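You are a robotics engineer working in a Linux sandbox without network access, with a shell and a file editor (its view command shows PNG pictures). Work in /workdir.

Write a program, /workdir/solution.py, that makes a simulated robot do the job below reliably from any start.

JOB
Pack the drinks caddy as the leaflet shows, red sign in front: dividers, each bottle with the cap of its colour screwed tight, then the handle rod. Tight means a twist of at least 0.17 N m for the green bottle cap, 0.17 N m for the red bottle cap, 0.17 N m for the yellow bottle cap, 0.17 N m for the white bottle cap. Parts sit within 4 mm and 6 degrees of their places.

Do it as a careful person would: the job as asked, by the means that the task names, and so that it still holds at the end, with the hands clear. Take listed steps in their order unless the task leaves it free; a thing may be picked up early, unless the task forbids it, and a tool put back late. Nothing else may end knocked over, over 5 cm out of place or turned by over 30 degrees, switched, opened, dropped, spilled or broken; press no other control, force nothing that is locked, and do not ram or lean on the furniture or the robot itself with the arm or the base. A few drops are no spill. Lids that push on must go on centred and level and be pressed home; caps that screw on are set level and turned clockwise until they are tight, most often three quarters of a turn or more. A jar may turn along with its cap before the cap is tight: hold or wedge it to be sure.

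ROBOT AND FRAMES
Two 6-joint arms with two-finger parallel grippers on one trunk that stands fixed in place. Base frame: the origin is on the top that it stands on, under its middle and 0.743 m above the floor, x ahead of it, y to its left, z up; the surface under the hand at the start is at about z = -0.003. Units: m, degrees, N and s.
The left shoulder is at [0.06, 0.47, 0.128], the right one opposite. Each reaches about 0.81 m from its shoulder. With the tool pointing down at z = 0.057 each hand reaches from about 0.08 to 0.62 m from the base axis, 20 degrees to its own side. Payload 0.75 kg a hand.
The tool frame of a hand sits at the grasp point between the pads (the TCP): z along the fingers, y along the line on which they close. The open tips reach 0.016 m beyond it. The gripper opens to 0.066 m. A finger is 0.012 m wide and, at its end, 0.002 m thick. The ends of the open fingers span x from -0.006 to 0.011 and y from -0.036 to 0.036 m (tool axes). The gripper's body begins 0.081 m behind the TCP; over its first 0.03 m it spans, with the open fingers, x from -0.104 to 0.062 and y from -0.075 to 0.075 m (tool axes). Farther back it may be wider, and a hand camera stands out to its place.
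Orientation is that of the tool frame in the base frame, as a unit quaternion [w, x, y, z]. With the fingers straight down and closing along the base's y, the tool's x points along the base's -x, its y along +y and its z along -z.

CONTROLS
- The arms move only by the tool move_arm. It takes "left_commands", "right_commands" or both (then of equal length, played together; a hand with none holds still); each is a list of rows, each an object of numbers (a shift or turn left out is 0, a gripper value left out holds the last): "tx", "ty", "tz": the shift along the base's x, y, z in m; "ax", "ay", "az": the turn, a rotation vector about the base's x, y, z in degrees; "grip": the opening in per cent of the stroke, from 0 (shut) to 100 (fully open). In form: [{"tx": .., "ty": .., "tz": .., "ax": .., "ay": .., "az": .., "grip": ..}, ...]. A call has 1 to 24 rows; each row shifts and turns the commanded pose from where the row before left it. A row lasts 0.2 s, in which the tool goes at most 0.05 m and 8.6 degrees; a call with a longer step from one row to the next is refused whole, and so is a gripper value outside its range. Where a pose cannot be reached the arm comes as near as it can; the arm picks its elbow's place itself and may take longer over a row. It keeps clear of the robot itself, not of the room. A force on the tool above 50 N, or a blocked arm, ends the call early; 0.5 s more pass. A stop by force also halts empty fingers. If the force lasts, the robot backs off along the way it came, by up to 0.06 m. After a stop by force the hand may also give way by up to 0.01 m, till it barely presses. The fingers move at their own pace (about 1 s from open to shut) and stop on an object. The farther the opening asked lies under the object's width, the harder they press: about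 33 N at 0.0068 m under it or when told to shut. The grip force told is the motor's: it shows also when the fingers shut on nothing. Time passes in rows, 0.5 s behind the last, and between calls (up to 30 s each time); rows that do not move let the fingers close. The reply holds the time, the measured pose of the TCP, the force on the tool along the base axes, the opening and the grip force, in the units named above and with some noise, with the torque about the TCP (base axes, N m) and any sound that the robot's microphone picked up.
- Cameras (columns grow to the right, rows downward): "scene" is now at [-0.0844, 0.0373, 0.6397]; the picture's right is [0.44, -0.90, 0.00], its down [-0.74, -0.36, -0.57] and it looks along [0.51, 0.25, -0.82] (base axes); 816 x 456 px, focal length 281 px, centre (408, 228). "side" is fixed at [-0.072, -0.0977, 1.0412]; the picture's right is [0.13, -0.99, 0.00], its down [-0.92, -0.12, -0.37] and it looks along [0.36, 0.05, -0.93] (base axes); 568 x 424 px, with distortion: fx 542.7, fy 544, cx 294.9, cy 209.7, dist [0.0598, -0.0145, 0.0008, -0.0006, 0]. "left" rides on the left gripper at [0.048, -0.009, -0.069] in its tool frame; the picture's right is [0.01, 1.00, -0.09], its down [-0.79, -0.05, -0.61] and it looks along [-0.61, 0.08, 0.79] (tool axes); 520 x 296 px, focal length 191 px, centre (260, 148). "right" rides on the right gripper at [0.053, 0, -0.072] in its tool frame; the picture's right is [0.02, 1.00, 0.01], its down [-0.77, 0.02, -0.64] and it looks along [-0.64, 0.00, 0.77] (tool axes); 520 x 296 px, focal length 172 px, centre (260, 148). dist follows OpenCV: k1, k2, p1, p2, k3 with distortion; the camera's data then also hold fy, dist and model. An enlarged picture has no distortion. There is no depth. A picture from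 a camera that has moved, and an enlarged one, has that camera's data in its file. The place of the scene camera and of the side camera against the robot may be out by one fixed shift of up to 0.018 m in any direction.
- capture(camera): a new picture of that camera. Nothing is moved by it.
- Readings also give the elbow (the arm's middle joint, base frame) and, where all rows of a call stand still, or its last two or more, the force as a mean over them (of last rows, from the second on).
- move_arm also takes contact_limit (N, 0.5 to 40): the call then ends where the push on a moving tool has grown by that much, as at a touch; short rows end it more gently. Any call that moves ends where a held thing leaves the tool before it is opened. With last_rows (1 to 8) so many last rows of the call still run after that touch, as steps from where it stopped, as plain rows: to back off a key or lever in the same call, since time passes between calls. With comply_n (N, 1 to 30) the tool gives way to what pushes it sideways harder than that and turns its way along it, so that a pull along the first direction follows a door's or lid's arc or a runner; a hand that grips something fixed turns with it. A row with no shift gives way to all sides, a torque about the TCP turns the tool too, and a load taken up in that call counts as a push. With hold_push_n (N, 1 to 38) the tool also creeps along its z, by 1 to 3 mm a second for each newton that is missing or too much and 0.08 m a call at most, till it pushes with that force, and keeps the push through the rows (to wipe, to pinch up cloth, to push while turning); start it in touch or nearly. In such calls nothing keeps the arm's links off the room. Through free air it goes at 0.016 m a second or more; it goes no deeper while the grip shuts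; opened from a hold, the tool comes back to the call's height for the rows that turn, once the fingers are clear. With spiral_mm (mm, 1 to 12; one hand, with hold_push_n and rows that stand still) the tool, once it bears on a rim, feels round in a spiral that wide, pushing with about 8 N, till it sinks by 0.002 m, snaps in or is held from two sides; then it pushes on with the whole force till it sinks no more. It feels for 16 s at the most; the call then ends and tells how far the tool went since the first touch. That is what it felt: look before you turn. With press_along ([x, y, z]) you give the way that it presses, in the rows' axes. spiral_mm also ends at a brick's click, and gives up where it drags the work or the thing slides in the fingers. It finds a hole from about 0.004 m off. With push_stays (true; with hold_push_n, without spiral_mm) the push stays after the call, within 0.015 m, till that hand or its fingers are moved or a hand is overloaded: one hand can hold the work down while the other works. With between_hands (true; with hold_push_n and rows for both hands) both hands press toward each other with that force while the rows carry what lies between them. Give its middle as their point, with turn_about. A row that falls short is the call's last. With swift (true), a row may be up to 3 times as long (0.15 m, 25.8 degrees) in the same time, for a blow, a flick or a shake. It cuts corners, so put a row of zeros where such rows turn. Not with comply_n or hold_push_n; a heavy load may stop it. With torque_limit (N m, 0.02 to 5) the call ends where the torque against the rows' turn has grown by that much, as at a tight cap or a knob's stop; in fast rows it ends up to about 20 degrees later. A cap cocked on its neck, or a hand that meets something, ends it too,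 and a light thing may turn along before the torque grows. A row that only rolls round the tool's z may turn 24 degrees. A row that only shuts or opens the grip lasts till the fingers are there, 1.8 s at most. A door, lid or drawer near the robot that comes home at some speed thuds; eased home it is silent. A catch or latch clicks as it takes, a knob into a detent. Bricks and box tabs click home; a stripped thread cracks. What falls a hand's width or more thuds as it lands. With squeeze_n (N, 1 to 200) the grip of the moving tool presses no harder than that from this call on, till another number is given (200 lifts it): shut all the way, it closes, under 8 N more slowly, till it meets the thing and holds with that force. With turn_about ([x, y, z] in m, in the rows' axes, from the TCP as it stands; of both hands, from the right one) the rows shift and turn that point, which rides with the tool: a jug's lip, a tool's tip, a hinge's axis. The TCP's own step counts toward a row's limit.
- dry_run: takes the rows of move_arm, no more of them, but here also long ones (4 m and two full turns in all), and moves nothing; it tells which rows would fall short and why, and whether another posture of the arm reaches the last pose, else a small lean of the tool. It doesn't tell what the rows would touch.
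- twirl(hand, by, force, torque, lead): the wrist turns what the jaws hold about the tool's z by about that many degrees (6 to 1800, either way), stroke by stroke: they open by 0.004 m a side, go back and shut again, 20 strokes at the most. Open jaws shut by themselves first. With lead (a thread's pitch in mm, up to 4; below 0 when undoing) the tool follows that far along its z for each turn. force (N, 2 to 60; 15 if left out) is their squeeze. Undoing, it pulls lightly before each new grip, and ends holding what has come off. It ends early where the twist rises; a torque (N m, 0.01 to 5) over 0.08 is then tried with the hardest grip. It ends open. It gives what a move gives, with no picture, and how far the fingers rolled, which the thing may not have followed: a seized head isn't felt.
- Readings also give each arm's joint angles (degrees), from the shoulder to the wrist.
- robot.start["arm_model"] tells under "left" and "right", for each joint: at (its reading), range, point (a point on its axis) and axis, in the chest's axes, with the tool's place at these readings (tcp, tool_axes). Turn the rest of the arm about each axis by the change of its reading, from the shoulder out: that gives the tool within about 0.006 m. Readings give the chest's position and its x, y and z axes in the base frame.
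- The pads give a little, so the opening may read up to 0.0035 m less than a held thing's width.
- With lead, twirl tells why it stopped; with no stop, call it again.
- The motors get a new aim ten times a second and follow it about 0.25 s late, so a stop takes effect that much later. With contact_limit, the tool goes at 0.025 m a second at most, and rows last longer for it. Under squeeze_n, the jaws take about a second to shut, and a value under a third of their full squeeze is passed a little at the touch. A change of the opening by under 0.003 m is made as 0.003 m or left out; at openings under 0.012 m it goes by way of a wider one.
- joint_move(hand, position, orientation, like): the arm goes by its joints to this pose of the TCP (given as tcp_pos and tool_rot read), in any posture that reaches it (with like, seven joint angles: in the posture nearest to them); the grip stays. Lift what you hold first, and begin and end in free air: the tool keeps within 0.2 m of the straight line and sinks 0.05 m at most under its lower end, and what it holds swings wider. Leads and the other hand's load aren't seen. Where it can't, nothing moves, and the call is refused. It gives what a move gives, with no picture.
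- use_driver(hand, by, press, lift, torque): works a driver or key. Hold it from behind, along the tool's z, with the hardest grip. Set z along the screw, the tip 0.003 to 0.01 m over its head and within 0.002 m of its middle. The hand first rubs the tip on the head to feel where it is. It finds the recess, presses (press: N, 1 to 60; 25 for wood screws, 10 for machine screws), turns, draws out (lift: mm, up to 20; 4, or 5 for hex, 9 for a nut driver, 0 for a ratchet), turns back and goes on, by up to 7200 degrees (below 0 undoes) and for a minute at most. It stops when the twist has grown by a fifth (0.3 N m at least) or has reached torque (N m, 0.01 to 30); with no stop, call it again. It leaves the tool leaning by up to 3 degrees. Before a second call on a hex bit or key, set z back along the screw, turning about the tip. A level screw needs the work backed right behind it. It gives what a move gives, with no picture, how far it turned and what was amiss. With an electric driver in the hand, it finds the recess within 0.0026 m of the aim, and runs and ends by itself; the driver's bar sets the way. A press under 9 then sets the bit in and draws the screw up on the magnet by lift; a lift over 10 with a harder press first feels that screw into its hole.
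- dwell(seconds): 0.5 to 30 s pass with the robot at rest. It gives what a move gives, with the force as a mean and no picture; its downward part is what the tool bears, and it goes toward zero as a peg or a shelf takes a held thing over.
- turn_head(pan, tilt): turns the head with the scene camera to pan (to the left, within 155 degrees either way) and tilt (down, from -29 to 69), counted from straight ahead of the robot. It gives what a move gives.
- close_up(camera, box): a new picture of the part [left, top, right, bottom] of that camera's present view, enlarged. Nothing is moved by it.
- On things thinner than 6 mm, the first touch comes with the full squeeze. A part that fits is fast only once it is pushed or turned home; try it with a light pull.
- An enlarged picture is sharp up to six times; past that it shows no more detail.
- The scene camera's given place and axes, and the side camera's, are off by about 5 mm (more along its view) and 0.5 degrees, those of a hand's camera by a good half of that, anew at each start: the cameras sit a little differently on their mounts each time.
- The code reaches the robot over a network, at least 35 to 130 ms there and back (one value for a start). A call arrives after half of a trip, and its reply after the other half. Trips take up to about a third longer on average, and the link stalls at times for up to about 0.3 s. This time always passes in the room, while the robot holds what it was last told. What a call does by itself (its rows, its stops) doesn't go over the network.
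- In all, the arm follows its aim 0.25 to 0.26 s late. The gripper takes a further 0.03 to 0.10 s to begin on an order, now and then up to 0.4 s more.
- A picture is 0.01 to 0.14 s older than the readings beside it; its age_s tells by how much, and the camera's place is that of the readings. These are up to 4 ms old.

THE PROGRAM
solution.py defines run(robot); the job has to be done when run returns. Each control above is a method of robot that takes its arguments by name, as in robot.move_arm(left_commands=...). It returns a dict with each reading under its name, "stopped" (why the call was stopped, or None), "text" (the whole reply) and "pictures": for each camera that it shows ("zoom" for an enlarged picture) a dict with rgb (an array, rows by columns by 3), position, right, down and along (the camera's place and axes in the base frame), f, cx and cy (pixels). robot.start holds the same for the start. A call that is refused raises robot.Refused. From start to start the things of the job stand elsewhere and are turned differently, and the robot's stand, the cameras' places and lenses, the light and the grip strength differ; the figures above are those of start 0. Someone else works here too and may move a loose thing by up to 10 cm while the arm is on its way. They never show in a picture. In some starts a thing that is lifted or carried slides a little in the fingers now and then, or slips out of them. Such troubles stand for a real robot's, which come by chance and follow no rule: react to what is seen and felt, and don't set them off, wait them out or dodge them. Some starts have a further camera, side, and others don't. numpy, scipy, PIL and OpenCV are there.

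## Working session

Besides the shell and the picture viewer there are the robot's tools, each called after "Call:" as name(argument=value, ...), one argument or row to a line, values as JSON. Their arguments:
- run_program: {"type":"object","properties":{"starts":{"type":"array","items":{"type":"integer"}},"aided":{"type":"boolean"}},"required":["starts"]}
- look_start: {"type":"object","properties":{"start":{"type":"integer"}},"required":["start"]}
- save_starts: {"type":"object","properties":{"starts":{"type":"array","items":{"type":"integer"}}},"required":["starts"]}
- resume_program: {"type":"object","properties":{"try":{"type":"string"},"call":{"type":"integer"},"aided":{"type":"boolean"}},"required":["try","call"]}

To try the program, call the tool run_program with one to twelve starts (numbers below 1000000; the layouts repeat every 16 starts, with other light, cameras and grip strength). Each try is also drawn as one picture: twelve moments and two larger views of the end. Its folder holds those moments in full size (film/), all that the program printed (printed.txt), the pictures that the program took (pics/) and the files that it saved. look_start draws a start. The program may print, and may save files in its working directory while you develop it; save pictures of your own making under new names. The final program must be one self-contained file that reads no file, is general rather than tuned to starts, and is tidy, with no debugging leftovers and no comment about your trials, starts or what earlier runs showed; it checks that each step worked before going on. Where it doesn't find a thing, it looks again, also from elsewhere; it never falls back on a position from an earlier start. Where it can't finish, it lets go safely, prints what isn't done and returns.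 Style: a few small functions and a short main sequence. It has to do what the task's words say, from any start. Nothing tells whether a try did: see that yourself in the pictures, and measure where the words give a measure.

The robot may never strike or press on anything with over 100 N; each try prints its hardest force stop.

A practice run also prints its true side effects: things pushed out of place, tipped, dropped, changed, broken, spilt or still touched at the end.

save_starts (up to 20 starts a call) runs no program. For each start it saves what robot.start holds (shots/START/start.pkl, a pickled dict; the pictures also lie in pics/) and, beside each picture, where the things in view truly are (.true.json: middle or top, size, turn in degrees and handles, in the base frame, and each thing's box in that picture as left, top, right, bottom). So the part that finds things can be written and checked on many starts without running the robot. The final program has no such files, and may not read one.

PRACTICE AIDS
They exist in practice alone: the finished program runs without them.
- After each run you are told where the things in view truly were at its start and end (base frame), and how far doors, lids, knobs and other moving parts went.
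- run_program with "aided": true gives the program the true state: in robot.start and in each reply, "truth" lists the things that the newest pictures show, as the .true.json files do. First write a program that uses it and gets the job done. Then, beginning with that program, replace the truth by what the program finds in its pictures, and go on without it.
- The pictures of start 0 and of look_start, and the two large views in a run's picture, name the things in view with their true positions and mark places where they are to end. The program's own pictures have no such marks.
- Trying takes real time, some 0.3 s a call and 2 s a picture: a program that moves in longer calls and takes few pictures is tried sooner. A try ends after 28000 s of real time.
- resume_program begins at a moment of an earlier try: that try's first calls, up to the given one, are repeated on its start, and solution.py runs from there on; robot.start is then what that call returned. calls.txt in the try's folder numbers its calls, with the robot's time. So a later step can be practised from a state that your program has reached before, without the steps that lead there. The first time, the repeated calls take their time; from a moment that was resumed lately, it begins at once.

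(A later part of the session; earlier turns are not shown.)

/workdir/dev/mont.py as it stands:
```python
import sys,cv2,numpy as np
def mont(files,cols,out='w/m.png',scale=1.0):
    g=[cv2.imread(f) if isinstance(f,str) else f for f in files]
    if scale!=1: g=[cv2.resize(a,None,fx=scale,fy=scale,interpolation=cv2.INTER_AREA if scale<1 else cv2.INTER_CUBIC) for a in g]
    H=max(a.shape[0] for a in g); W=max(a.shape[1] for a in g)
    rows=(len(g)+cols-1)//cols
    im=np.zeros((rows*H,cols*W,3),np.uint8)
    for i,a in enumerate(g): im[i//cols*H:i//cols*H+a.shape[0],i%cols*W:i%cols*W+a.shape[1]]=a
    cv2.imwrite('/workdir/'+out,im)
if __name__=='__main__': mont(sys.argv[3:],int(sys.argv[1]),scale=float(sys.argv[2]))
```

```bash
cd /workdir; ls; ls src dev; wc -l src/* dev/*.py; cat dev/build.sh; cat src/a_geometry.py src/b_shapes.py
```

```text
__pycache__
dev
pics
runs
shots
solution.py
src
start0
w
dev:
base.py
build.sh
dbg.py
e1.py
e2.py
e3.py
e4.py
hook.py
lib.py
models.py
mont.py
t1.py
t10.py
t11.py
t12.py
t2.py
t3.py
t4.py
t5.py
t6.py
t7.py
t8.py
t9.py
vis.py

src:
a_geometry.py
b_shapes.py
c_vision.py
d_arm.py
e_finding.py
  102 src/a_geometry.py
  167 src/b_shapes.py
  196 src/c_vision.py
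  124 src/d_arm.py
  101 src/e_finding.py
   63 dev/base.py
   55 dev/dbg.py
   30 dev/e1.py
   37 dev/e2.py
   18 dev/e3.py
   29 dev/e4.py
   29 dev/hook.py
   12 dev/lib.py
   50 dev/models.py
   10 dev/mont.py
   17 dev/t1.py
   14 dev/t10.py
   16 dev/t11.py
   21 dev/t12.py
   13 dev/t2.py
   26 dev/t3.py
   14 dev/t4.py
   25 dev/t5.py
   34 dev/t6.py
   15 dev/t7.py
   13 dev/t8.py
    7 dev/t9.py
  113 dev/vis.py
 1351 total
#!/bin/bash
cd /workdir
if [ -z "$1" ]; then cat src/*.py > solution.py; else cat src/*.py dev/hook.py dev/$1.py > solution.py; fi
python3 -m py_compile solution.py
"""Pack the drinks caddy: dividers, bottles, caps, handle rod."""
from functools import lru_cache

import cv2
import numpy as np
from numpy.linalg import inv, norm
from scipy.spatial import ConvexHull
from scipy.spatial.transform import Rotation

MM = 0.001


class Trouble(Exception):
    """A step that did not work."""


# ---------------------------------------------------------------- geometry

def rot(*vector):
    """Rotation matrix of a rotation vector in degrees."""
    return Rotation.from_rotvec(np.ravel(vector).astype(float), degrees=True).as_matrix()


def rotvec(R):
    return Rotation.from_matrix(R[:3, :3]).as_rotvec(degrees=True)


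def pose(p=(0, 0, 0), R=np.eye(3)):
    T = np.eye(4)
    T[:3, :3], T[:3, 3] = R, p
    return T


def apply(T, points):
    return np.asarray(points) @ T[:3, :3].T + T[:3, 3]


def nudged(T, shift=(0, 0, 0), turn=(0, 0, 0)):
    """T shifted, and turned about its own origin, along the base axes."""
    return pose(T[:3, 3] + shift, rot(turn) @ T[:3, :3])


def raised(T, height):
    return nudged(T, (0, 0, height))


def gap(A, B):
    """The shift and the turn that take pose A to pose B."""
    return B[:3, 3] - A[:3, 3], rotvec(B[:3, :3] @ A[:3, :3].T)


def along(T, distance):
    """T moved along its own z."""
    return nudged(T, distance * T[:3, 2])


def unit(v):
    return np.asarray(v, float) / norm(v)


def heading(T):
    return np.degrees(np.arctan2(T[1, 0], T[0, 0]))


def wrap(angle, period=360):
    return (angle + period / 2) % period - period / 2


def grid(*axes):
    return np.stack(np.meshgrid(*axes, indexing="ij"), -1).reshape(-1, len(axes)).astype(float)


def span(half, step):
    n = np.ceil(half / step)
    return np.arange(-n, n + 1) * step


class Placed:
    """Something with a pose T. It may ride on a carrier, and then keeps its seat on that."""

    def __init__(self, seat, carrier=None):
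        self.seat, self.carrier = seat, carrier

    @property
    def T(self):
        return self.carrier.T @ self.seat if self.carrier else self.seat

    @T.setter
    def T(self, T):
        self.seat = inv(self.carrier.T) @ T if self.carrier else T

    def ride(self, carrier):
        self.carrier, self.T = carrier, self.T

    def rides(self, thing):
        return self is thing or bool(self.carrier and self.carrier.rides(thing))

    def axes(self):
        """The axes in which its uncertainty is told: its carrier's, or else the base's."""
        return self.carrier.T[:3, :3] if self.carrier else np.eye(3)


# ---------------------------------------------------------------- shapes (mm, at scale 1)

class Shape:
    """Convex solids and sample points on their edges. Marks add edges but hide nothing."""

    def __init__(self, solids, marks=(), spacing=2.0, crease=0.8):
        hulls = [ConvexHull(points) for points in [*solids, *marks]]
        self.planes = [np.unique(h.equations.round(5), axis=0) for h in hulls[:len(solids)]]
        self.corners = np.vstack(solids)
        self.skin = np.vstack([self.surface(h) for h in hulls[:len(solids)]])
        rows = np.vstack([self.edge_rows(h, k, spacing) for k, h in enumerate(hulls)])
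        points, n1, n2, owner = rows[:, :3], rows[:, 6:9], rows[:, 9:12], rows[:, 13]
        mark, sharp = owner >= len(solids), (n1 * n2).sum(1) < crease
        a, b, c = (self.inside(points + 0.1 * (i * n1 + j * n2), owner) & ~mark
                   for i, j in ((1, -1), (-1, 1), (1, 1)))
        concave = sharp & c & (a != b)
        n1[concave & a] *= -1
        n2[concave & b] *= -1
        keep = np.where(mark, sharp, ~(a | b | c) | concave)
        self.points, self.tangents, self.n1, self.n2 = np.split(rows[keep, :12], 4, axis=1)
        self.lengths, self.sharp = rows[keep, 12], sharp[keep]

    @staticmethod
    def edge_rows(hull, owner, spacing):
        rows, normals = [], hull.equations[:, :3]
        for i, neighbours in enumerate(hull.neighbors):
            for j in neighbours[(neighbours > i) & (normals[neighbours] @ normals[i] < 0.9999)]:
                a, b = hull.points[np.intersect1d(hull.simplices[i], hull.simplices[j])]
                n = int(np.ceil(norm(b - a) / spacing))
                rest = np.r_[unit(b - a), normals[i], normals[j], norm(b - a) / n, owner]
                rows += [np.r_[a + (k + 0.5) / n * (b - a), rest] for k in range(n)]
        return np.array(rows)

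    @staticmethod
    def surface(hull, spacing=6):
        weights = grid(*[np.linspace(0, 1, int(norm(np.ptp(hull.points, axis=0)) / spacing) + 2)] * 2)
        weights = weights[weights.sum(1) < 1.001]
        points = (np.c_[weights, 1 - weights.sum(1)] @ hull.points[hull.simplices]).reshape(-1, 3)
        return np.vstack([hull.points, points[np.unique(points // spacing, axis=0, return_index=True)[1]]])

    def distance(self, points):
        """How near the nearest of the points comes; below 0 if one is inside."""
        near = points[((points > self.corners.min(0) - 30) & (points < self.corners.max(0) + 30)).all(1)]
        return min((p[:, :3] @ near.T + p[:, 3:]).max(0).min(initial=30) for p in self.planes)

    def inside(self, points, owner=-1):
        return np.any([((points @ p[:, :3].T + p[:, 3]).max(1) < 0) & (owner != k)
                       for k, p in enumerate(self.planes)], axis=0)

    def outline(self, eye):
        """The samples on silhouettes, and on creases that face the eye."""
        rays = eye - self.points
        front1, front2 = (rays * self.n1).sum(1) > 0, (rays * self.n2).sum(1) > 0
        return np.flatnonzero((front1 != front2) | (front1 & self.sharp))

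    def hides(self, eye, points, margin=-0.15):
        rays = points - eye
        end, hidden = 1 - 0.5 / norm(rays, axis=1), np.zeros(len(points), bool)
        for p in self.planes:
            slope = rays @ p[:, :3].T + 1e-12
            t = -(p[:, :3] @ eye + p[:, 3] - margin) / slope
            enter, leave = np.where(slope < 0, t, 0).max(1), np.where(slope > 0, t, 1).min(1)
            hidden |= np.maximum(enter, 0) < np.minimum(leave, end)
        return hidden


def circle(radius, n=32):
    a = np.arange(n) * 2 * np.pi / n
    return radius * np.c_[np.cos(a), np.sin(a)]


def prism(outline, axis, *levels):
    return np.vstack([np.insert(np.array(outline, float), axis, v, axis=1) for v in levels])


def rounded(a, b, c):
    corner = np.array([(a, b - c), (a - 0.3 * c, b - 0.3 * c), (a - c, b)])
    return np.vstack([corner * signs for signs in grid((-1, 1), (-1, 1))])


FLOOR, WALL_TOP, POST_X, HOLE_Z, CADDY_TOP = 8.0, 55.2, 65.0, 179.0, 195.7
DIVIDER_TOP, NECK_TOP, CAP_TOP, ROD_END = 66.0, 124.0, 18.0, 83.5


def caddy_shape():
    """x runs from post to post; the red sign is on the -y wall."""
    solids, marks = [grid((-60.4, 60.4), (-50.7, 50.7), (0, FLOOR))], []
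    for e in (-1, 1):
        end = (e * 60.4, e * 69.5)
        solids += [grid((-69.5, 69.5), (e * 50.7, e * 57), (0, WALL_TOP)),
                   grid(end, (-57, 57), (0, WALL_TOP)),
                   grid(end, (-15.5, 15.5), (WALL_TOP, 166.5)),
                   prism(circle(CADDY_TOP - HOLE_Z) + (0, HOLE_Z), 0, *end)]
        marks.append(prism(circle(7.6, 24) + (0, HOLE_Z), 0, *end))
        for rib in ((-5.2, -3.2), (3.2, 5.2)):
            solids += [grid((e * 57.7, e * 60.4), rib, (FLOOR, 53.4)),
                       grid(rib, (e * 48, e * 50.7), (FLOOR, 53.4))]
    return Shape(solids, marks)


def divider_shape(half, slot_on_top):
    top = DIVIDER_TOP
    side = [(half - 2, 0), (half, 4), (half, top - 18), (half - 18, top)]
    side += [(5, top), (3, top - 4), (3, 0)] if slot_on_top else [(3, top), (3, 4), (5, 0)]
    bridge = grid((-3, 3), (-2.5, 2.5), (0, 30) if slot_on_top else (30, top))
    return Shape([prism(np.array(side) * (e, 1), 1, -2.5, 2.5) for e in (-1, 1)] + [bridge])


def bottle_shape():
    body = np.vstack([prism(rounded(21, 16, 6.5), 2, 0), prism(rounded(25, 20, 6.5), 2, 3, 91.5),
                      prism(circle(15, 16), 2, 107)])
    collar, neck = prism(circle(16.6), 2, 107, 108.7), prism(circle(13), 2, 108.7, NECK_TOP)
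    label = grid((-18, 18), (-20.1, 20.1), (51, 79.3))
    return Shape([body, collar, neck], [label], crease=0.3)


def fingertip_shape(opening):
    """The last 26 mm of both fingers, in the tool frame."""
    g = opening / 2
    tips = Shape([np.vstack([grid((-1.3, 8.3), (e * g, e * (g + 1.8)), (16,)),
                             grid((-9.3, 14.2), (e * (g + 1.9), e * (g + 11.5)), (-10,))])
                  for e in (-1, 1)], spacing=1, crease=-1)
    tips.n2[tips.points[:, 2] < -9] = tips.n1[tips.points[:, 2] < -9]
    return tips


@lru_cache(None)
def hand_shape(opening):
    """Fingers, rail, wrist and camera bracket, in the tool frame."""
    g = opening / 2
    sections = ((16, -1.3, 8.3, 0, 2), (-38, -19, 25, 3.5, 24), (-60, -28, 34, 5, 26), (-81, -18, 24, 5, 26))
    fingers = [np.vstack([grid((x0, x1), (e * (g + y0), e * (g + y1)), (z,)) for z, x0, x1, y0, y1 in sections])
               for e in (-1, 1)]
    boxes = (((-33, 24), (-75, 75), (-110, -81)), ((-38, 24), (-30, 30), (-230, -110)),
             ((-108, -38), (-22, 22), (-158, -111)), ((24, 62), (-10, 10), (-110, -85)))
    return Shape(fingers + [grid(*b) for b in boxes], spacing=200)


CADDY, BOTTLE = caddy_shape(), bottle_shape()
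LONG, SHORT = divider_shape(60, True), divider_shape(50, False)
CAP = Shape([np.vstack([prism(circle(17.5), 2, 0, CAP_TOP - 1.4), prism(circle(16.4), 2, CAP_TOP)])], crease=0.7)
ROD = Shape([np.vstack([prism(circle(7, 24), 0, 4 - ROD_END, ROD_END - 4),
                        prism(circle(5.2, 24), 0, -ROD_END, ROD_END)])])


class Body(Placed):
    """A shape in the room."""

    def __init__(self, name, shape, seat=np.eye(4), scale=1.0, carrier=None):
        super().__init__(seat, carrier)
        self.name, self.shape, self.scale = name, shape, scale

    def world(self, points):
        return apply(self.T, np.asarray(points) * self.scale * MM)

    def local(self, points):
        return apply(inv(self.T), points) / (self.scale * MM)

    def at(self, point, R=np.eye(3)):
        """The seat, on this body, of a frame at one of its points."""
        return pose(np.asarray(point) * self.scale * MM, R)

    def bounds(self, margin=0.0):
        corners = self.shape.corners
        return self.world(grid(*zip(corners.min(0) - margin, corners.max(0) + margin)))
```

```bash
cd /workdir; cat src/c_vision.py src/d_arm.py
```

```text
# ---------------------------------------------------------------- fitting shapes to pictures

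def camera_pose(picture):
    U, _, Vt = np.linalg.svd(np.c_[picture["right"], picture["down"], picture["along"]])
    return pose(picture["position"], U @ Vt)


class View(Placed):
    """A picture at the pose of its camera, and the hands that block its sight."""

    def __init__(self, picture, camera, hands=()):
        super().__init__(np.eye(4), camera)
        self.f, self.centre = picture["f"], np.array([picture["cx"], picture["cy"]]) - 0.5
        self.rgb = np.asarray(picture["rgb"], np.uint8)
        self.size = np.array(self.rgb.shape[1::-1])
        self.log = np.log(cv2.GaussianBlur(self.rgb.astype(np.float32), (0, 0), 0.7) + 25)
        self.hands, self.distances, self.maps, self.margin = hands, None, {}, 0.7

    def project(self, points):
        x = apply(inv(self.T), points)
        return self.centre + self.f * x[..., :2] / np.maximum(x[..., 2:], MM)

    def pixels(self, points, motions):
        """Columns and rows of the points after each of many motions (4 x 4)."""
        x = np.float32((inv(self.T) @ motions)[:, :3]) @ np.float32(np.c_[points, np.ones(len(points))].T)
        return np.float32(self.f) * x[:, :2] / np.maximum(x[:, 2:], MM) + np.float32(self.centre)[:, None]

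    def sample(self, maps, layers, points, motions):
        """For each motion, the mean over the points of what their layers of the maps hold."""
        u, v = np.int32(self.pixels(points, motions) + 0.5).swapaxes(0, 1)
        inside = (u >= 0) & (u < self.size[0]) & (v >= 0) & (v < self.size[1])
        return (maps[layers, v * inside, u * inside] * inside).sum(1) / max(len(points), 1)

    def contains(self, X):
        uv = self.project(X)
        return (apply(inv(self.T), X)[:, 2] > 0.02) & (uv > 3).all(1) & (uv < self.size - 4).all(1)

    def visible(self, X, bodies):
        """Indices of the points of the first body that are in the picture and not hidden."""
        eye, uv, index = self.T[:3, 3], self.project(X), np.flatnonzero(self.contains(X))
        for other in [*self.hands, *bodies]:
            box = self.project(other.bounds(5))
            if len(index) and (box.min(0) < uv[index].max(0)).all() and (box.max(0) > uv[index].min(0)).all():
                margin = -0.15 if other is bodies[0] else self.margin if other in bodies or self.rides(other.carrier) else 5
                index = index[~other.shape.hides(other.local(eye), other.local(X[index]), margin)]
        return index

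    def edges(self, body, others=()):
        """Indices of the body's edge samples that can be seen."""
        index = body.shape.outline(body.local(self.T[:3, 3]))
        return index[self.visible(body.world(body.shape.points[index]), list(dict.fromkeys([body, *others])))]

    def tints(self):
        """Log red/green and green/blue of each pixel, against the picture's grey."""
        return -np.diff(self.log - np.median(self.log[::4, ::4], axis=(0, 1)), axis=2)

    def tint(self, X, bodies):
        """The tint of the more colourful half of the points in sight."""
        u, v = np.int32(self.project(X[self.visible(X, bodies)]) + 0.5).T
        tints = self.tints()[v, u]
        strength = norm(tints, axis=1)
        return np.median(tints[strength >= np.median(strength)], axis=0) if len(u) else np.zeros(2)

    def trace(self, body, index):
        """Place, pixel, image direction and weight (by image length) of edge samples."""
        shape = body.shape
        X = body.world(shape.points[index])
        uv = self.project(X)
        way = (self.project(body.world(shape.points[index] + 0.01 * shape.tangents[index])) - uv) * 100
        size = norm(way, axis=1) + 1e-9
        return X, uv, way / size[:, None], np.minimum(size * shape.lengths[index], 6) / 6

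    def nearest_edges(self, uv, way, sigma):
        """The offset across each sample to the likeliest picture edge, and a weight from 0 to 1."""
        steps = span(int(2.5 * sigma + 3), 1)
        lines = uv[:, None] + steps[:, None] * (way[:, ::-1] * (-1, 1))[:, None]
        profile = np.mean([cv2.remap(self.log, (lines + a * way[:, None]).astype(np.float32), None,
                                     cv2.INTER_LINEAR, borderMode=cv2.BORDER_REPLICATE)
                           for a in (-1.5, 0, 1.5)], axis=0)
        slope = norm(profile[:, 2:] - profile[:, :-2], axis=2)
        a, b, c = slope[:, :-2], slope[:, 1:-1], slope[:, 2:]
        peak = (b > a) & (b >= c)
        offset = peak * (steps[2:-2] + 0.5 * (c - a) / np.maximum(2 * b - a - c, 1e-6))
        weight = peak * b ** 2 / (b ** 2 + 0.1 ** 2) * (0.5 + 0.5 * b / (slope.max(1, keepdims=True) + 1e-6))
        weight = weight * np.exp(-0.5 * (offset / sigma) ** 2)
        best = np.arange(len(uv)), weight.argmax(1)
        return offset[best], weight[best]

    def closeness(self, tolerance):
        """For each of 8 edge directions, a map of how near such an edge is, less the local mean."""
        if self.distances is None:
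            smooth = cv2.GaussianBlur(self.log, (0, 0), 0.8)
            gx, gy = (cv2.Sobel(smooth, cv2.CV_32F, *d) for d in ((1, 0), (0, 1)))
            strongest = (gx ** 2 + gy ** 2).argmax(2)[..., None]
            gx, gy = (np.take_along_axis(g, strongest, 2)[..., 0] for g in (gx, gy))
            edges = cv2.Canny(np.int16(gx * 500), np.int16(gy * 500), 45, 100, L2gradient=True) > 0
            angle = np.degrees(np.arctan2(gy, gx)) + 90
            self.distances = [cv2.distanceTransform(np.uint8(~edges | (abs(wrap(angle - 22.5 * k, 180)) > 20)),
                                                    cv2.DIST_L2, 3) for k in range(8)]
        if tolerance not in self.maps:
            maps = [np.exp(-0.5 * np.minimum(d / tolerance, 9) ** 2) for d in self.distances]
            self.maps[tolerance] = np.array([m - 0.7 * cv2.blur(m, (8 * tolerance + 1,) * 2) for m in maps])
        return self.maps[tolerance]


def fit(views, bodies, free, others=(), sigmas=(3, 2, 1.3, 1), scale_sd=0.0):
    """Move the free things till the bodies' edges lie on those in the pictures.

    free maps each thing to six standard deviations (mm, degrees) of its present pose.
    Returns the share of each body's visible edges that the pictures show.
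    """
    things = list(free)
    sd = np.r_[np.ravel([np.multiply(free[t], [MM] * 3 + [1] * 3) for t in things]), scale_sd]
    moved = np.zeros(len(sd))
    for sigma in sigmas:
        seen = [(v, b, v.edges(b, [*bodies, *others])) for v in views for b in bodies]
        for _ in range(2):
            A, y, tally = np.eye(len(sd)), -moved, {b: np.array([0, 3.0]) for b in bodies}
            for view, body, index in (s for s in seen if len(s[2])):
                X, uv, way, length = view.trace(body, index)
                offset, weight = view.nearest_edges(uv, way, sigma)
                tally[body] += weight @ length, length.sum()
                across, T = way[:, ::-1] * (-1, 1), view.T
                g = np.c_[across * view.f, -((uv - view.centre) * across).sum(1)] @ T[:3, :3].T
                g /= ((X - T[:3, 3]) @ T[:3, 2])[:, None]
                J = np.zeros((len(X), len(sd)))
                J[:, -1] = (g * (X - body.T[:3, 3])).sum(1)
                for k, thing in enumerate(things):
                    if body.rides(thing) != view.rides(thing):
                        R = thing.axes() * (1 if body.rides(thing) else -1)
                        J[:, 6 * k:6 * k + 6] = np.c_[g @ R, np.radians(np.cross(X - thing.T[:3, 3], g)) @ R]
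                J, weight = J * sd, weight * length / (2 * sigma ** 2)
                A, y = A + J.T @ (J * weight[:, None]), y + J.T @ (weight * offset)
            step = np.linalg.solve(A, y)
            moved += step
            for thing, change in zip(things, (sd * step)[:-1].reshape(-1, 2, 3)):
                thing.T = nudged(thing.T, *change @ thing.axes().T)
            for body in bodies:
                body.scale *= 1 + scale_sd * step[-1]
    return {b: found / total for b, (found, total) in tally.items()}


class Outline:
    """A sample of the edges that a view shows of some bodies, to try many small motions on."""

    def __init__(self, view, bodies, others=(), count=160):
        traces = [view.trace(b, view.edges(b, [*bodies, *others])) for b in bodies]
        X, _, way, length = (np.concatenate(column) for column in zip(*traces))
        direction = np.round(np.degrees(np.arctan2(way[:, 1], way[:, 0])) / 22.5).astype(int) % 8
        weight = length / np.sqrt(np.bincount(direction, length)[direction] + 3)
        pick = np.searchsorted(np.cumsum(weight), np.linspace(0.001, 0.999, count * (len(X) > 8)) * weight.sum())
        self.view, self.points, self.direction = view, X[pick], direction[pick]

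    def scores(self, motions, maps):
        return self.view.sample(maps, self.direction, self.points, motions)


def motions_of(thing, changes):
    """The motions (4 x 4) that shift a thing and turn it about its origin by rows of mm and degrees."""
    origin, axes = thing.T[:3, 3], thing.axes()
    motions = np.tile(np.eye(4), (len(changes), 1, 1))
    motions[:, :3, :3] = Rotation.from_rotvec(changes[:, 3:] @ axes.T, degrees=True).as_matrix()
    motions[:, :3, 3] = origin - motions[:, :3, :3] @ origin + changes[:, :3] @ axes.T * MM
    return motions


def peaks(scores, places, apart, count):
    """Indices of the best scores whose places lie apart from each other."""
    scores, found = np.array(scores, float), []
    while len(found) < count and np.isfinite(scores).any():
        found.append(scores.argmax())
        scores[norm(places - places[found[-1]], axis=1) < apart] = -np.inf
    return found


def search(thing, sd, view, bodies, others=()):
    """Move one thing to where the picture agrees best, within a few standard deviations (mm, degrees)."""
    outline = Outline(view, [b for b in bodies if b.rides(thing) != view.rides(thing)], [*bodies, *others])
    if not outline.points.size:
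        return
    random, sd = np.random.default_rng(0), np.asarray(sd, float)

    def motions(steps):
        return inv(motions_of(thing, steps * sd)) if view.rides(thing) else motions_of(thing, steps * sd)

    spread = norm(view.pixels(outline.points, motions(random.normal(size=(50, 6)))).std(0), axis=0).mean()
    steps = np.zeros((1, 6))
    for width, count, keep in ((1.3, 5000, 8), (0.4, 500, 5), (0.15, 500, 1)):
        steps = (steps[:, None] + width * random.normal(size=(count, 6))).reshape(-1, 6)
        maps = view.closeness(int(np.clip(spread * width ** 0.6 / 7, 2, 12)))
        scores = outline.scores(motions(steps), maps) - 0.002 * (steps ** 2).sum(1)
        places = view.pixels(outline.points[::20], motions(steps)).reshape(len(steps), -1)
        steps = steps[peaks(scores, places, 0.8 * spread, keep)]
    thing.T = motions_of(thing, steps * sd)[0] @ thing.T


# ---------------------------------------------------------------- the robot

DOWN = np.diag([-1.0, 1.0, -1.0])
STILL = (0, 0, 0)
STROKE = 66.0
UPPER_ARM, FOREARM, HAND = 0.306, 0.3, 0.2


class Arm(Placed):
    """One arm. Its pose is the true one: the reading plus the error that the cameras last showed."""

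    def __init__(self, rig, name):
        self.rig, self.name, self.side, self.carrier = rig, name, 1 if name == "left" else -1, None
        self.shoulder = np.add(rig.state["arm_model"][name]["point"][1], rig.state["chest position"])
        self.error, self.load = np.zeros((2, 3)), None
        self.update()
        self.camera = Placed(inv(self.read) @ camera_pose(rig.state["pictures"][name]), self)

    def update(self):
        position, quaternion, width = (self.rig.state[f"{self.name}_{k}"] for k in ("tcp_pos", "tool_rot", "grip_width"))
        self.read = pose(position, Rotation.from_quat(np.roll(quaternion, -1)).as_matrix())
        self.seat, self.opening = nudged(self.read, *self.error), width / MM

    @Placed.T.setter
    def T(self, T):
        self.seat, self.error = T, np.array(gap(self.read, T))

    def hand(self):
        return Body(self.name, hand_shape(round(self.opening)), carrier=self)

    def joints(self, T):
        """Stretch (0 to 1), then forearm roll, wrist pitch and wrist roll in degrees, for a tool pose."""
        T = nudged(T, *-self.error)
        wrist = T[:3, 3] - HAND * T[:3, 2] - self.shoulder
        reach = norm(wrist)
        across = unit([-wrist[1], wrist[0], 0])
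        bend = np.arccos(np.clip((FOREARM ** 2 + reach ** 2 - UPPER_ARM ** 2) / (2 * FOREARM * reach), -1, 1))
        forearm, z = rot(np.degrees(bend) * across) @ unit(wrist), T[:3, 2]
        x = np.cross(unit(np.cross(forearm, z)), z)
        angles = (np.arctan2(z @ across, z @ np.cross(across, forearm)), np.arccos(forearm @ z),
                  np.arctan2(np.cross(x, T[:3, 0]) @ z, x @ T[:3, 0]))
        return reach / (UPPER_ARM + FOREARM), *np.degrees(angles)

    def slack(self, T):
        """How far a pose is inside the arm's range: below 0 out of reach, 1 or more at ease."""
        stretch, twist, pitch, roll = self.joints(T)
        return min((0.985 - stretch) / 0.06, (stretch - 0.25) / 0.1, (100 - abs(twist)) / 40,
                   (120 - pitch) / 10, (pitch - 15) / 20, (165 - abs(roll)) / 20)

    def line(self, start, goal, step):
        """Poses along a straight line, with the wrist rolling within its range."""
        roll = self.joints(goal)[3] - self.joints(start)[3]
        shift, turn = gap(start, goal @ pose(R=rot(0, 0, -roll)))
        n = int(max(norm(shift) / step, (norm(turn) + abs(roll)) / 8)) + 1
        return [nudged(start, t * shift, t * turn) @ pose(R=rot(0, 0, t * roll)) for t in np.arange(n + 1) / n]

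    def send(self, rows, **options):
        """Play rows of (shift, turn) or (shift, turn, opening in mm); returns why it stopped, or None."""
        rows = [dict(zip(("tx", "ty", "tz", "ax", "ay", "az", "grip"),
                         map(float, [*row[0], *row[1], *(min(100, 100 * g / STROKE) for g in row[2:])])))
                for row in rows]
        for k in range(0, len(rows), 24):
            stopped = self.rig.call("move_arm", **{f"{self.name}_commands": rows[k:k + 24]}, **options)["stopped"]
            if stopped:
                return stopped
        return None

    def move(self, goal, step=0.03, **options):
        poses = [nudged(T, *-self.error) for T in self.line(self.T, goal, step)]
        stopped = self.send([gap(a, b) for a, b in zip(poses, poses[1:])], **options)
        if stopped:
            raise Trouble(f"the {self.name} arm was stopped: {stopped}")

    def settle(self, goal, within=1.0, point=STILL, tries=10):
        """Work the soft joints onto a goal, till a point of the tool frame is level with it within mm."""
        for k in range(tries):
            shift, turn = gap(self.T @ pose(point), goal @ pose(point))
            if norm(shift * (1, 1, 0.6)) < within * MM and norm(turn) < 0.8 * within:
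                return
            self.move(nudged(self.T, *np.multiply(gap(self.T, goal), 1 if k < 2 else 0.7)), 0.01)

    def grip(self, opening, **options):
        self.send([(STILL, STILL, opening)], **options)


class Rig:
    """The robot: its last readings, its two arms and its cameras."""

    def __init__(self, robot):
        self.robot, self.state = robot, dict(robot.start)
        self.left, self.right = self.arms = [Arm(self, name) for name in ("left", "right")]
        self.head = Placed(camera_pose(self.state["pictures"]["scene"]))

    def call(self, control, **arguments):
        reply = getattr(self.robot, control)(**arguments)
        self.state.update({key: value for key, value in reply.items() if key != "pictures"})
        for arm in self.arms:
            arm.update()
        return reply

    def aim_head(self, pan, tilt):
        self.call("turn_head", pan=pan, tilt=tilt)
        self.head.T = camera_pose(self.call("capture", camera="scene")["pictures"]["scene"])

    def view(self, points, arm=None):
        """A picture from an arm's camera or from the head, enlarged to the given points."""
        name, camera = (arm.name, arm.camera) if arm else ("scene", self.head)
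        whole = View(self.state["pictures"][name], camera)
        uv = np.clip(whole.project(points), 0, whole.size)
        half = np.clip(max(np.ptp(uv, axis=0) / whole.size) / 2, 1 / 12, 1 / 2) * whole.size
        middle = np.clip((uv.min(0) + uv.max(0)) / 2, half, whole.size - half)
        box = [int(v) for v in (*(middle - half), *(middle + half))]
        picture = self.call("close_up", camera=name, box=box)["pictures"]["zoom"]
        return View(picture, camera, [a.hand() for a in self.arms])

    def calibrate(self, arm):
        """Find where the hand camera truly sits, from the open fingertips in its picture."""
        tips = Body("fingertips", fingertip_shape(arm.opening), carrier=arm)
        view = self.view(tips.bounds(8), arm)
        view.hands, sd = [], [4, 4, 4, 0.05, 0.05, 0.05]
        search(arm.camera, sd, view, [tips])
        return fit([view], [tips], {arm.camera: sd})[tips]
```

```bash
cd /workdir; cat src/e_finding.py dev/hook.py dev/lib.py dev/t10.py
```

```text
# ---------------------------------------------------------------- finding the parts

ZONE = ((0.04, 0.6), (-0.27, 0.45))
TINTS = {"caddy": (0.14, 0.23), "long divider": (0.13, 0.21), "short divider": (0.24, 0.27), "rod": (0.11, 0.27),
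         "green cap": (-0.48, 0.43), "red cap": (0.83, 0), "yellow cap": (0.13, 0.88), "white cap": (0, -0.04),
         "green bottle": (-0.04, 0.35), "red bottle": (0.54, -0.12), "yellow bottle": (0.21, 0.42),
         "white bottle": (0, -0.02)}
KINDS = {"caddy": CADDY, "bottle": BOTTLE, "cap": CAP, "long divider": LONG, "short divider": SHORT, "rod": ROD}
YAW_STEP = {BOTTLE: 15, CAP: 180}
REST_HEIGHT = {CADDY: 0, BOTTLE: 5 * MM, ROD: 25 * MM}


def freedom(body, slide, sink, turn):
    """Standard deviations of the pose of a body at rest: all stand upright but the rod."""
    tilt = min(turn, 3) if body.shape is ROD else 0.1
    return [slide, slide, sink, tilt, tilt, turn * (body.shape is not CAP)]


def tint_error(tints, name):
    """How far tints are from a part's own, which may look paler or deeper."""
    own = np.array(TINTS[name])
    return norm(tints - np.clip(tints @ own / (own @ own), 0.7, 1.6)[..., None] * own, axis=-1)


def colour_error(view, body, others):
    return tint_error(view.tint(body.world(body.shape.skin), [body, *others]), body.name)


def proposals(view, part, height, others, count):
    """Upright bodies, anywhere in the zone, where the picture has the part's edges and colour."""
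    shape, scale, tile, rows = part.shape, part.scale, 0.14, []
    colour = np.exp(-0.5 * (tint_error(view.tints(), part.name) / 0.07) ** 2)
    skin = shape.skin[np.linspace(0, len(shape.skin) - 1, 40).astype(int)]
    offsets = grid(*[np.arange(-tile / 2, tile / 2, 5 * MM)] * 2, (0, ))
    motions = motions_of(Placed(np.eye(4)), np.c_[offsets / MM, 0 * offsets])
    for middle in grid(*(np.arange(low + tile / 2, high + tile / 3, tile) for low, high in ZONE), (height,)):
        for yaw in range(0, 180, YAW_STEP.get(shape, 5)):
            trial = Body("", shape, pose(middle, rot(0, 0, yaw)), scale)
            coloured = view.sample(colour[None], 0, trial.world(skin), motions)
            near = np.flatnonzero(coloured > 0.15)
            if len(near):
                scores = Outline(view, [trial], count=100).scores(motions[near], view.closeness(3))
                scores = scores * view.contains(trial.bounds()).mean() + 0.3 * np.minimum(coloured[near], 0.6)
                rows += [(scores[k], *(middle + offsets[near[k]]), yaw) for k in peaks(scores, offsets[near], 0.025, 5)]
    rows, found = np.reshape(rows, (-1, 5)), []
    for place in rows[peaks(rows[:, 0], rows[:, 1:4], 0.02, 8 * count), 1:4]:
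        here = rows[norm(rows[:, 1:4] - place, axis=1) < 0.012]
        turns = np.c_[np.cos(np.radians(2 * here[:, 4])), np.sin(np.radians(2 * here[:, 4]))]
        found.append([Body("", shape, pose(row[1:4], rot(0, 0, row[4])), scale)
                      for row in here[peaks(here[:, 0], turns, 0.9, 4 if shape is BOTTLE else 1)]])
    found = [bodies for bodies in found if in_sight(view, bodies[0], others) > 0.5 and not overlaps(bodies[0], others, 6)]
    return sum(found[:count], [])


def overlaps(body, others, depth=2.3):
    points = body.world(np.vstack([body.shape.skin, body.shape.corners.mean(0)]))
    return any(other.shape.distance(other.local(points)) < -depth for other in others)


def in_sight(view, body, others):
    return len(view.edges(body, others)) / max(len(view.edges(body)), 1)


def merit(view, body, others):
    """How much a body at its pose looks like the part that it is named for."""
    share = fit([view], [body], {body: freedom(body, 2, 1, 2)}, others, (1.5, 1))[body]
    return share * min(1, 0.5 + in_sight(view, body, others)) - colour_error(view, body, others)


def locate(view, wanted, others, table, sizes=(1,)):
    """Search the picture for parts of one shape and tell them by colour. Returns the poorest one's merit."""
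    like, found = wanted[0], {}
    height = table + REST_HEIGHT.get(like.shape, 8 * MM)
    trials = [Body(part.name, part.shape, body.T, part.scale * size) for part in wanted
              for body in proposals(view, part, height, others, 4 - len(sizes) // 2) for size in sizes]
    for body in trials:
        search(body, freedom(body, 3, 2, 5), view, [body], others)
        fit([view], [body], {body: freedom(body, 3, 2, 4)}, others, scale_sd=0.03 * (len(sizes) > 1))
    dbg = []
    for _ in wanted:
        merits = {b: merit(view, b, [*others, *found]) for b in trials if not overlaps(b, [*others, *found])}
        if not merits:
            return 0
        best = max(merits, key=merits.get)
        part = next(part for part in wanted if part.name == best.name)
        part.T, part.scale, found[part] = best.T, best.scale, merits[best]
        trials = [b for b in trials if b.name != best.name]
        dbg.append(max([v for b, v in merits.items() if b.name==best.name and norm(b.T[:3,3]-best.T[:3,3])>0.012]+[-1]))
    locate.debug = (0, max(dbg))
    return min(found.values())


def face_sign(view, caddy):
    """Turn the caddy's frame so that its -y wall is the one with the red sign."""
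    if caddy.local(view.T[:3, 3])[1] > 0:
        caddy.T = nudged(caddy.T, turn=(0, 0, 180))
    red_green, green_blue = view.tint(caddy.world(grid(span(36, 6), (-57.3,), range(15, 42, 4))), [caddy])
    if red_green - green_blue < 0.08:
        caddy.T = nudged(caddy.T, turn=(0, 0, 180))




# ---- development only
import pickle, time, os
np.set_printoptions(precision=2, suppress=True, linewidth=170)
_n = [0]
def show(tag, view, bodies, others=()):
    k = 1.5 if view.size[0] < 600 else 1.0
    im = cv2.resize(view.rgb[:, :, ::-1].copy(), None, fx=k, fy=k, interpolation=cv2.INTER_CUBIC)
    for n, b in enumerate(bodies):
        for p in view.project(b.world(b.shape.points[view.edges(b, [*bodies, *others])])):
            cv2.circle(im, tuple(np.int32(((p + 0.5) * k - 0.5) * 16)), 11, [(255, 0, 0), (0, 255, 0), (255, 0, 255), (255, 255, 0)][n % 4], -1, cv2.LINE_AA, 4)
    _n[0] += 1
    cv2.putText(im, f'{_n[0]} {tag}', (5, 18), 0, 0.6, (0, 255, 255), 2)
    cv2.imwrite(f'v{_n[0]:03d}_{tag}.jpg', im, [cv2.IMWRITE_JPEG_QUALITY, 88])
def G(A, B):
    s, t = gap(A, B); return f'{s*1000} {t}'
def TR(rig): return {t['name']: t for t in rig.state.get('truth', [])}
NAMES = {'caddy': ('drinks caddy', CADDY), 'long divider': ('long pale divider', LONG), 'short divider': ('short dark divider', SHORT), 'rod': ('handle rod', ROD),
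         **{f'{c} cap': (f'{c} bottle cap', CAP) for c in ('green', 'red', 'yellow', 'white')},
         **{f'{c} bottle': (f'{n} bottle', BOTTLE) for c, n in (('green', 'cane juice'), ('red', 'rose drink'), ('yellow', 'turmeric drink'), ('white', 'coconut milk'))}}
def true_bodies(truth, s=None):
    T = {t['name']: t for t in truth}; out = {}
    s = s or T['drinks caddy']['size'][2] / 0.1953
    for n, (tn, sh) in NAMES.items():
        if tn in T:
            t = T[tn]; z = t['centre'][2] if n == 'rod' else t['foot_top_z'][0]
            out[n] = Body(n, sh, pose((*t['centre'][:2], z), rot(0, 0, t['yaw'])), s)
    return out
import glob,pickle,sys,os
src=''.join(open(f).read() for f in sorted(glob.glob('/workdir/src/*.py')))+open('/workdir/dev/hook.py').read()
exec(compile(src,'solution','exec'))
def overlay(view,bodies,others=(),k=1.0,tag=''):
    im = cv2.resize(view.rgb[:, :, ::-1].copy(), None, fx=k, fy=k, interpolation=cv2.INTER_CUBIC)
    for n, b in enumerate(bodies):
        for p in view.project(b.world(b.shape.points[view.edges(b, [*bodies, *others])])):
            cv2.circle(im, tuple(np.int32(((p + 0.5) * k - 0.5) * 16)), 10, [(255, 0, 0), (0, 255, 0), (255, 0, 255), (255, 255, 0)][n % 4], -1, cv2.LINE_AA, 4)
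    cv2.putText(im, tag, (5, 18), 0, 0.6, (0, 255, 255), 2)
    return im
sys.path.insert(0,'/workdir/dev')
from mont import mont
from lib import *
for f in sorted(glob.glob('/workdir/runs/0*/survey.pkl'))[int(sys.argv[1])::2]:
    D=pickle.load(open(f,'rb')); B=true_bodies(D['truth']); head=Placed(camera_pose(D['zone'])); Th=pickle.load(open(f[:-4]+'_head.pkl','rb'))
    v=View(D['zone'],head); t0=time.time(); known=[]; s=1; line=''
    for kind,shape in KINDS.items():
        w=[Body(n,shape,scale=s) for n in TINTS if n.endswith(kind)]
        m=locate(v,w,known,0.0,(0.94,1,1.06) if shape is CADDY else (1,)); known+=w; s=known[0].scale
        if shape is CADDY: face_sign(v,w[0])
        line+=f' {kind[:5]} {m:.2f}/{locate.debug[1]:.2f}'
        for b in w:
            du=norm(v.project(b.T[:3,3])-v.project(apply(head.T@inv(Th),B[b.name].T[:3,3]))); dy=wrap(heading(b.T)-heading(B[b.name].T),360 if shape is CADDY else 180)*(shape is not CAP)
            if du>4 or abs(dy)>4: line+=f' !!{b.name} {du:.0f}px {dy:.0f}deg'
    print(f[23:25],f'{time.time()-t0:.0f}s {s/B["caddy"].scale:.3f}',line,flush=True)
    cv2.imwrite(f'/workdir/w/s{f[23:25]}.png',overlay(v,known))
```

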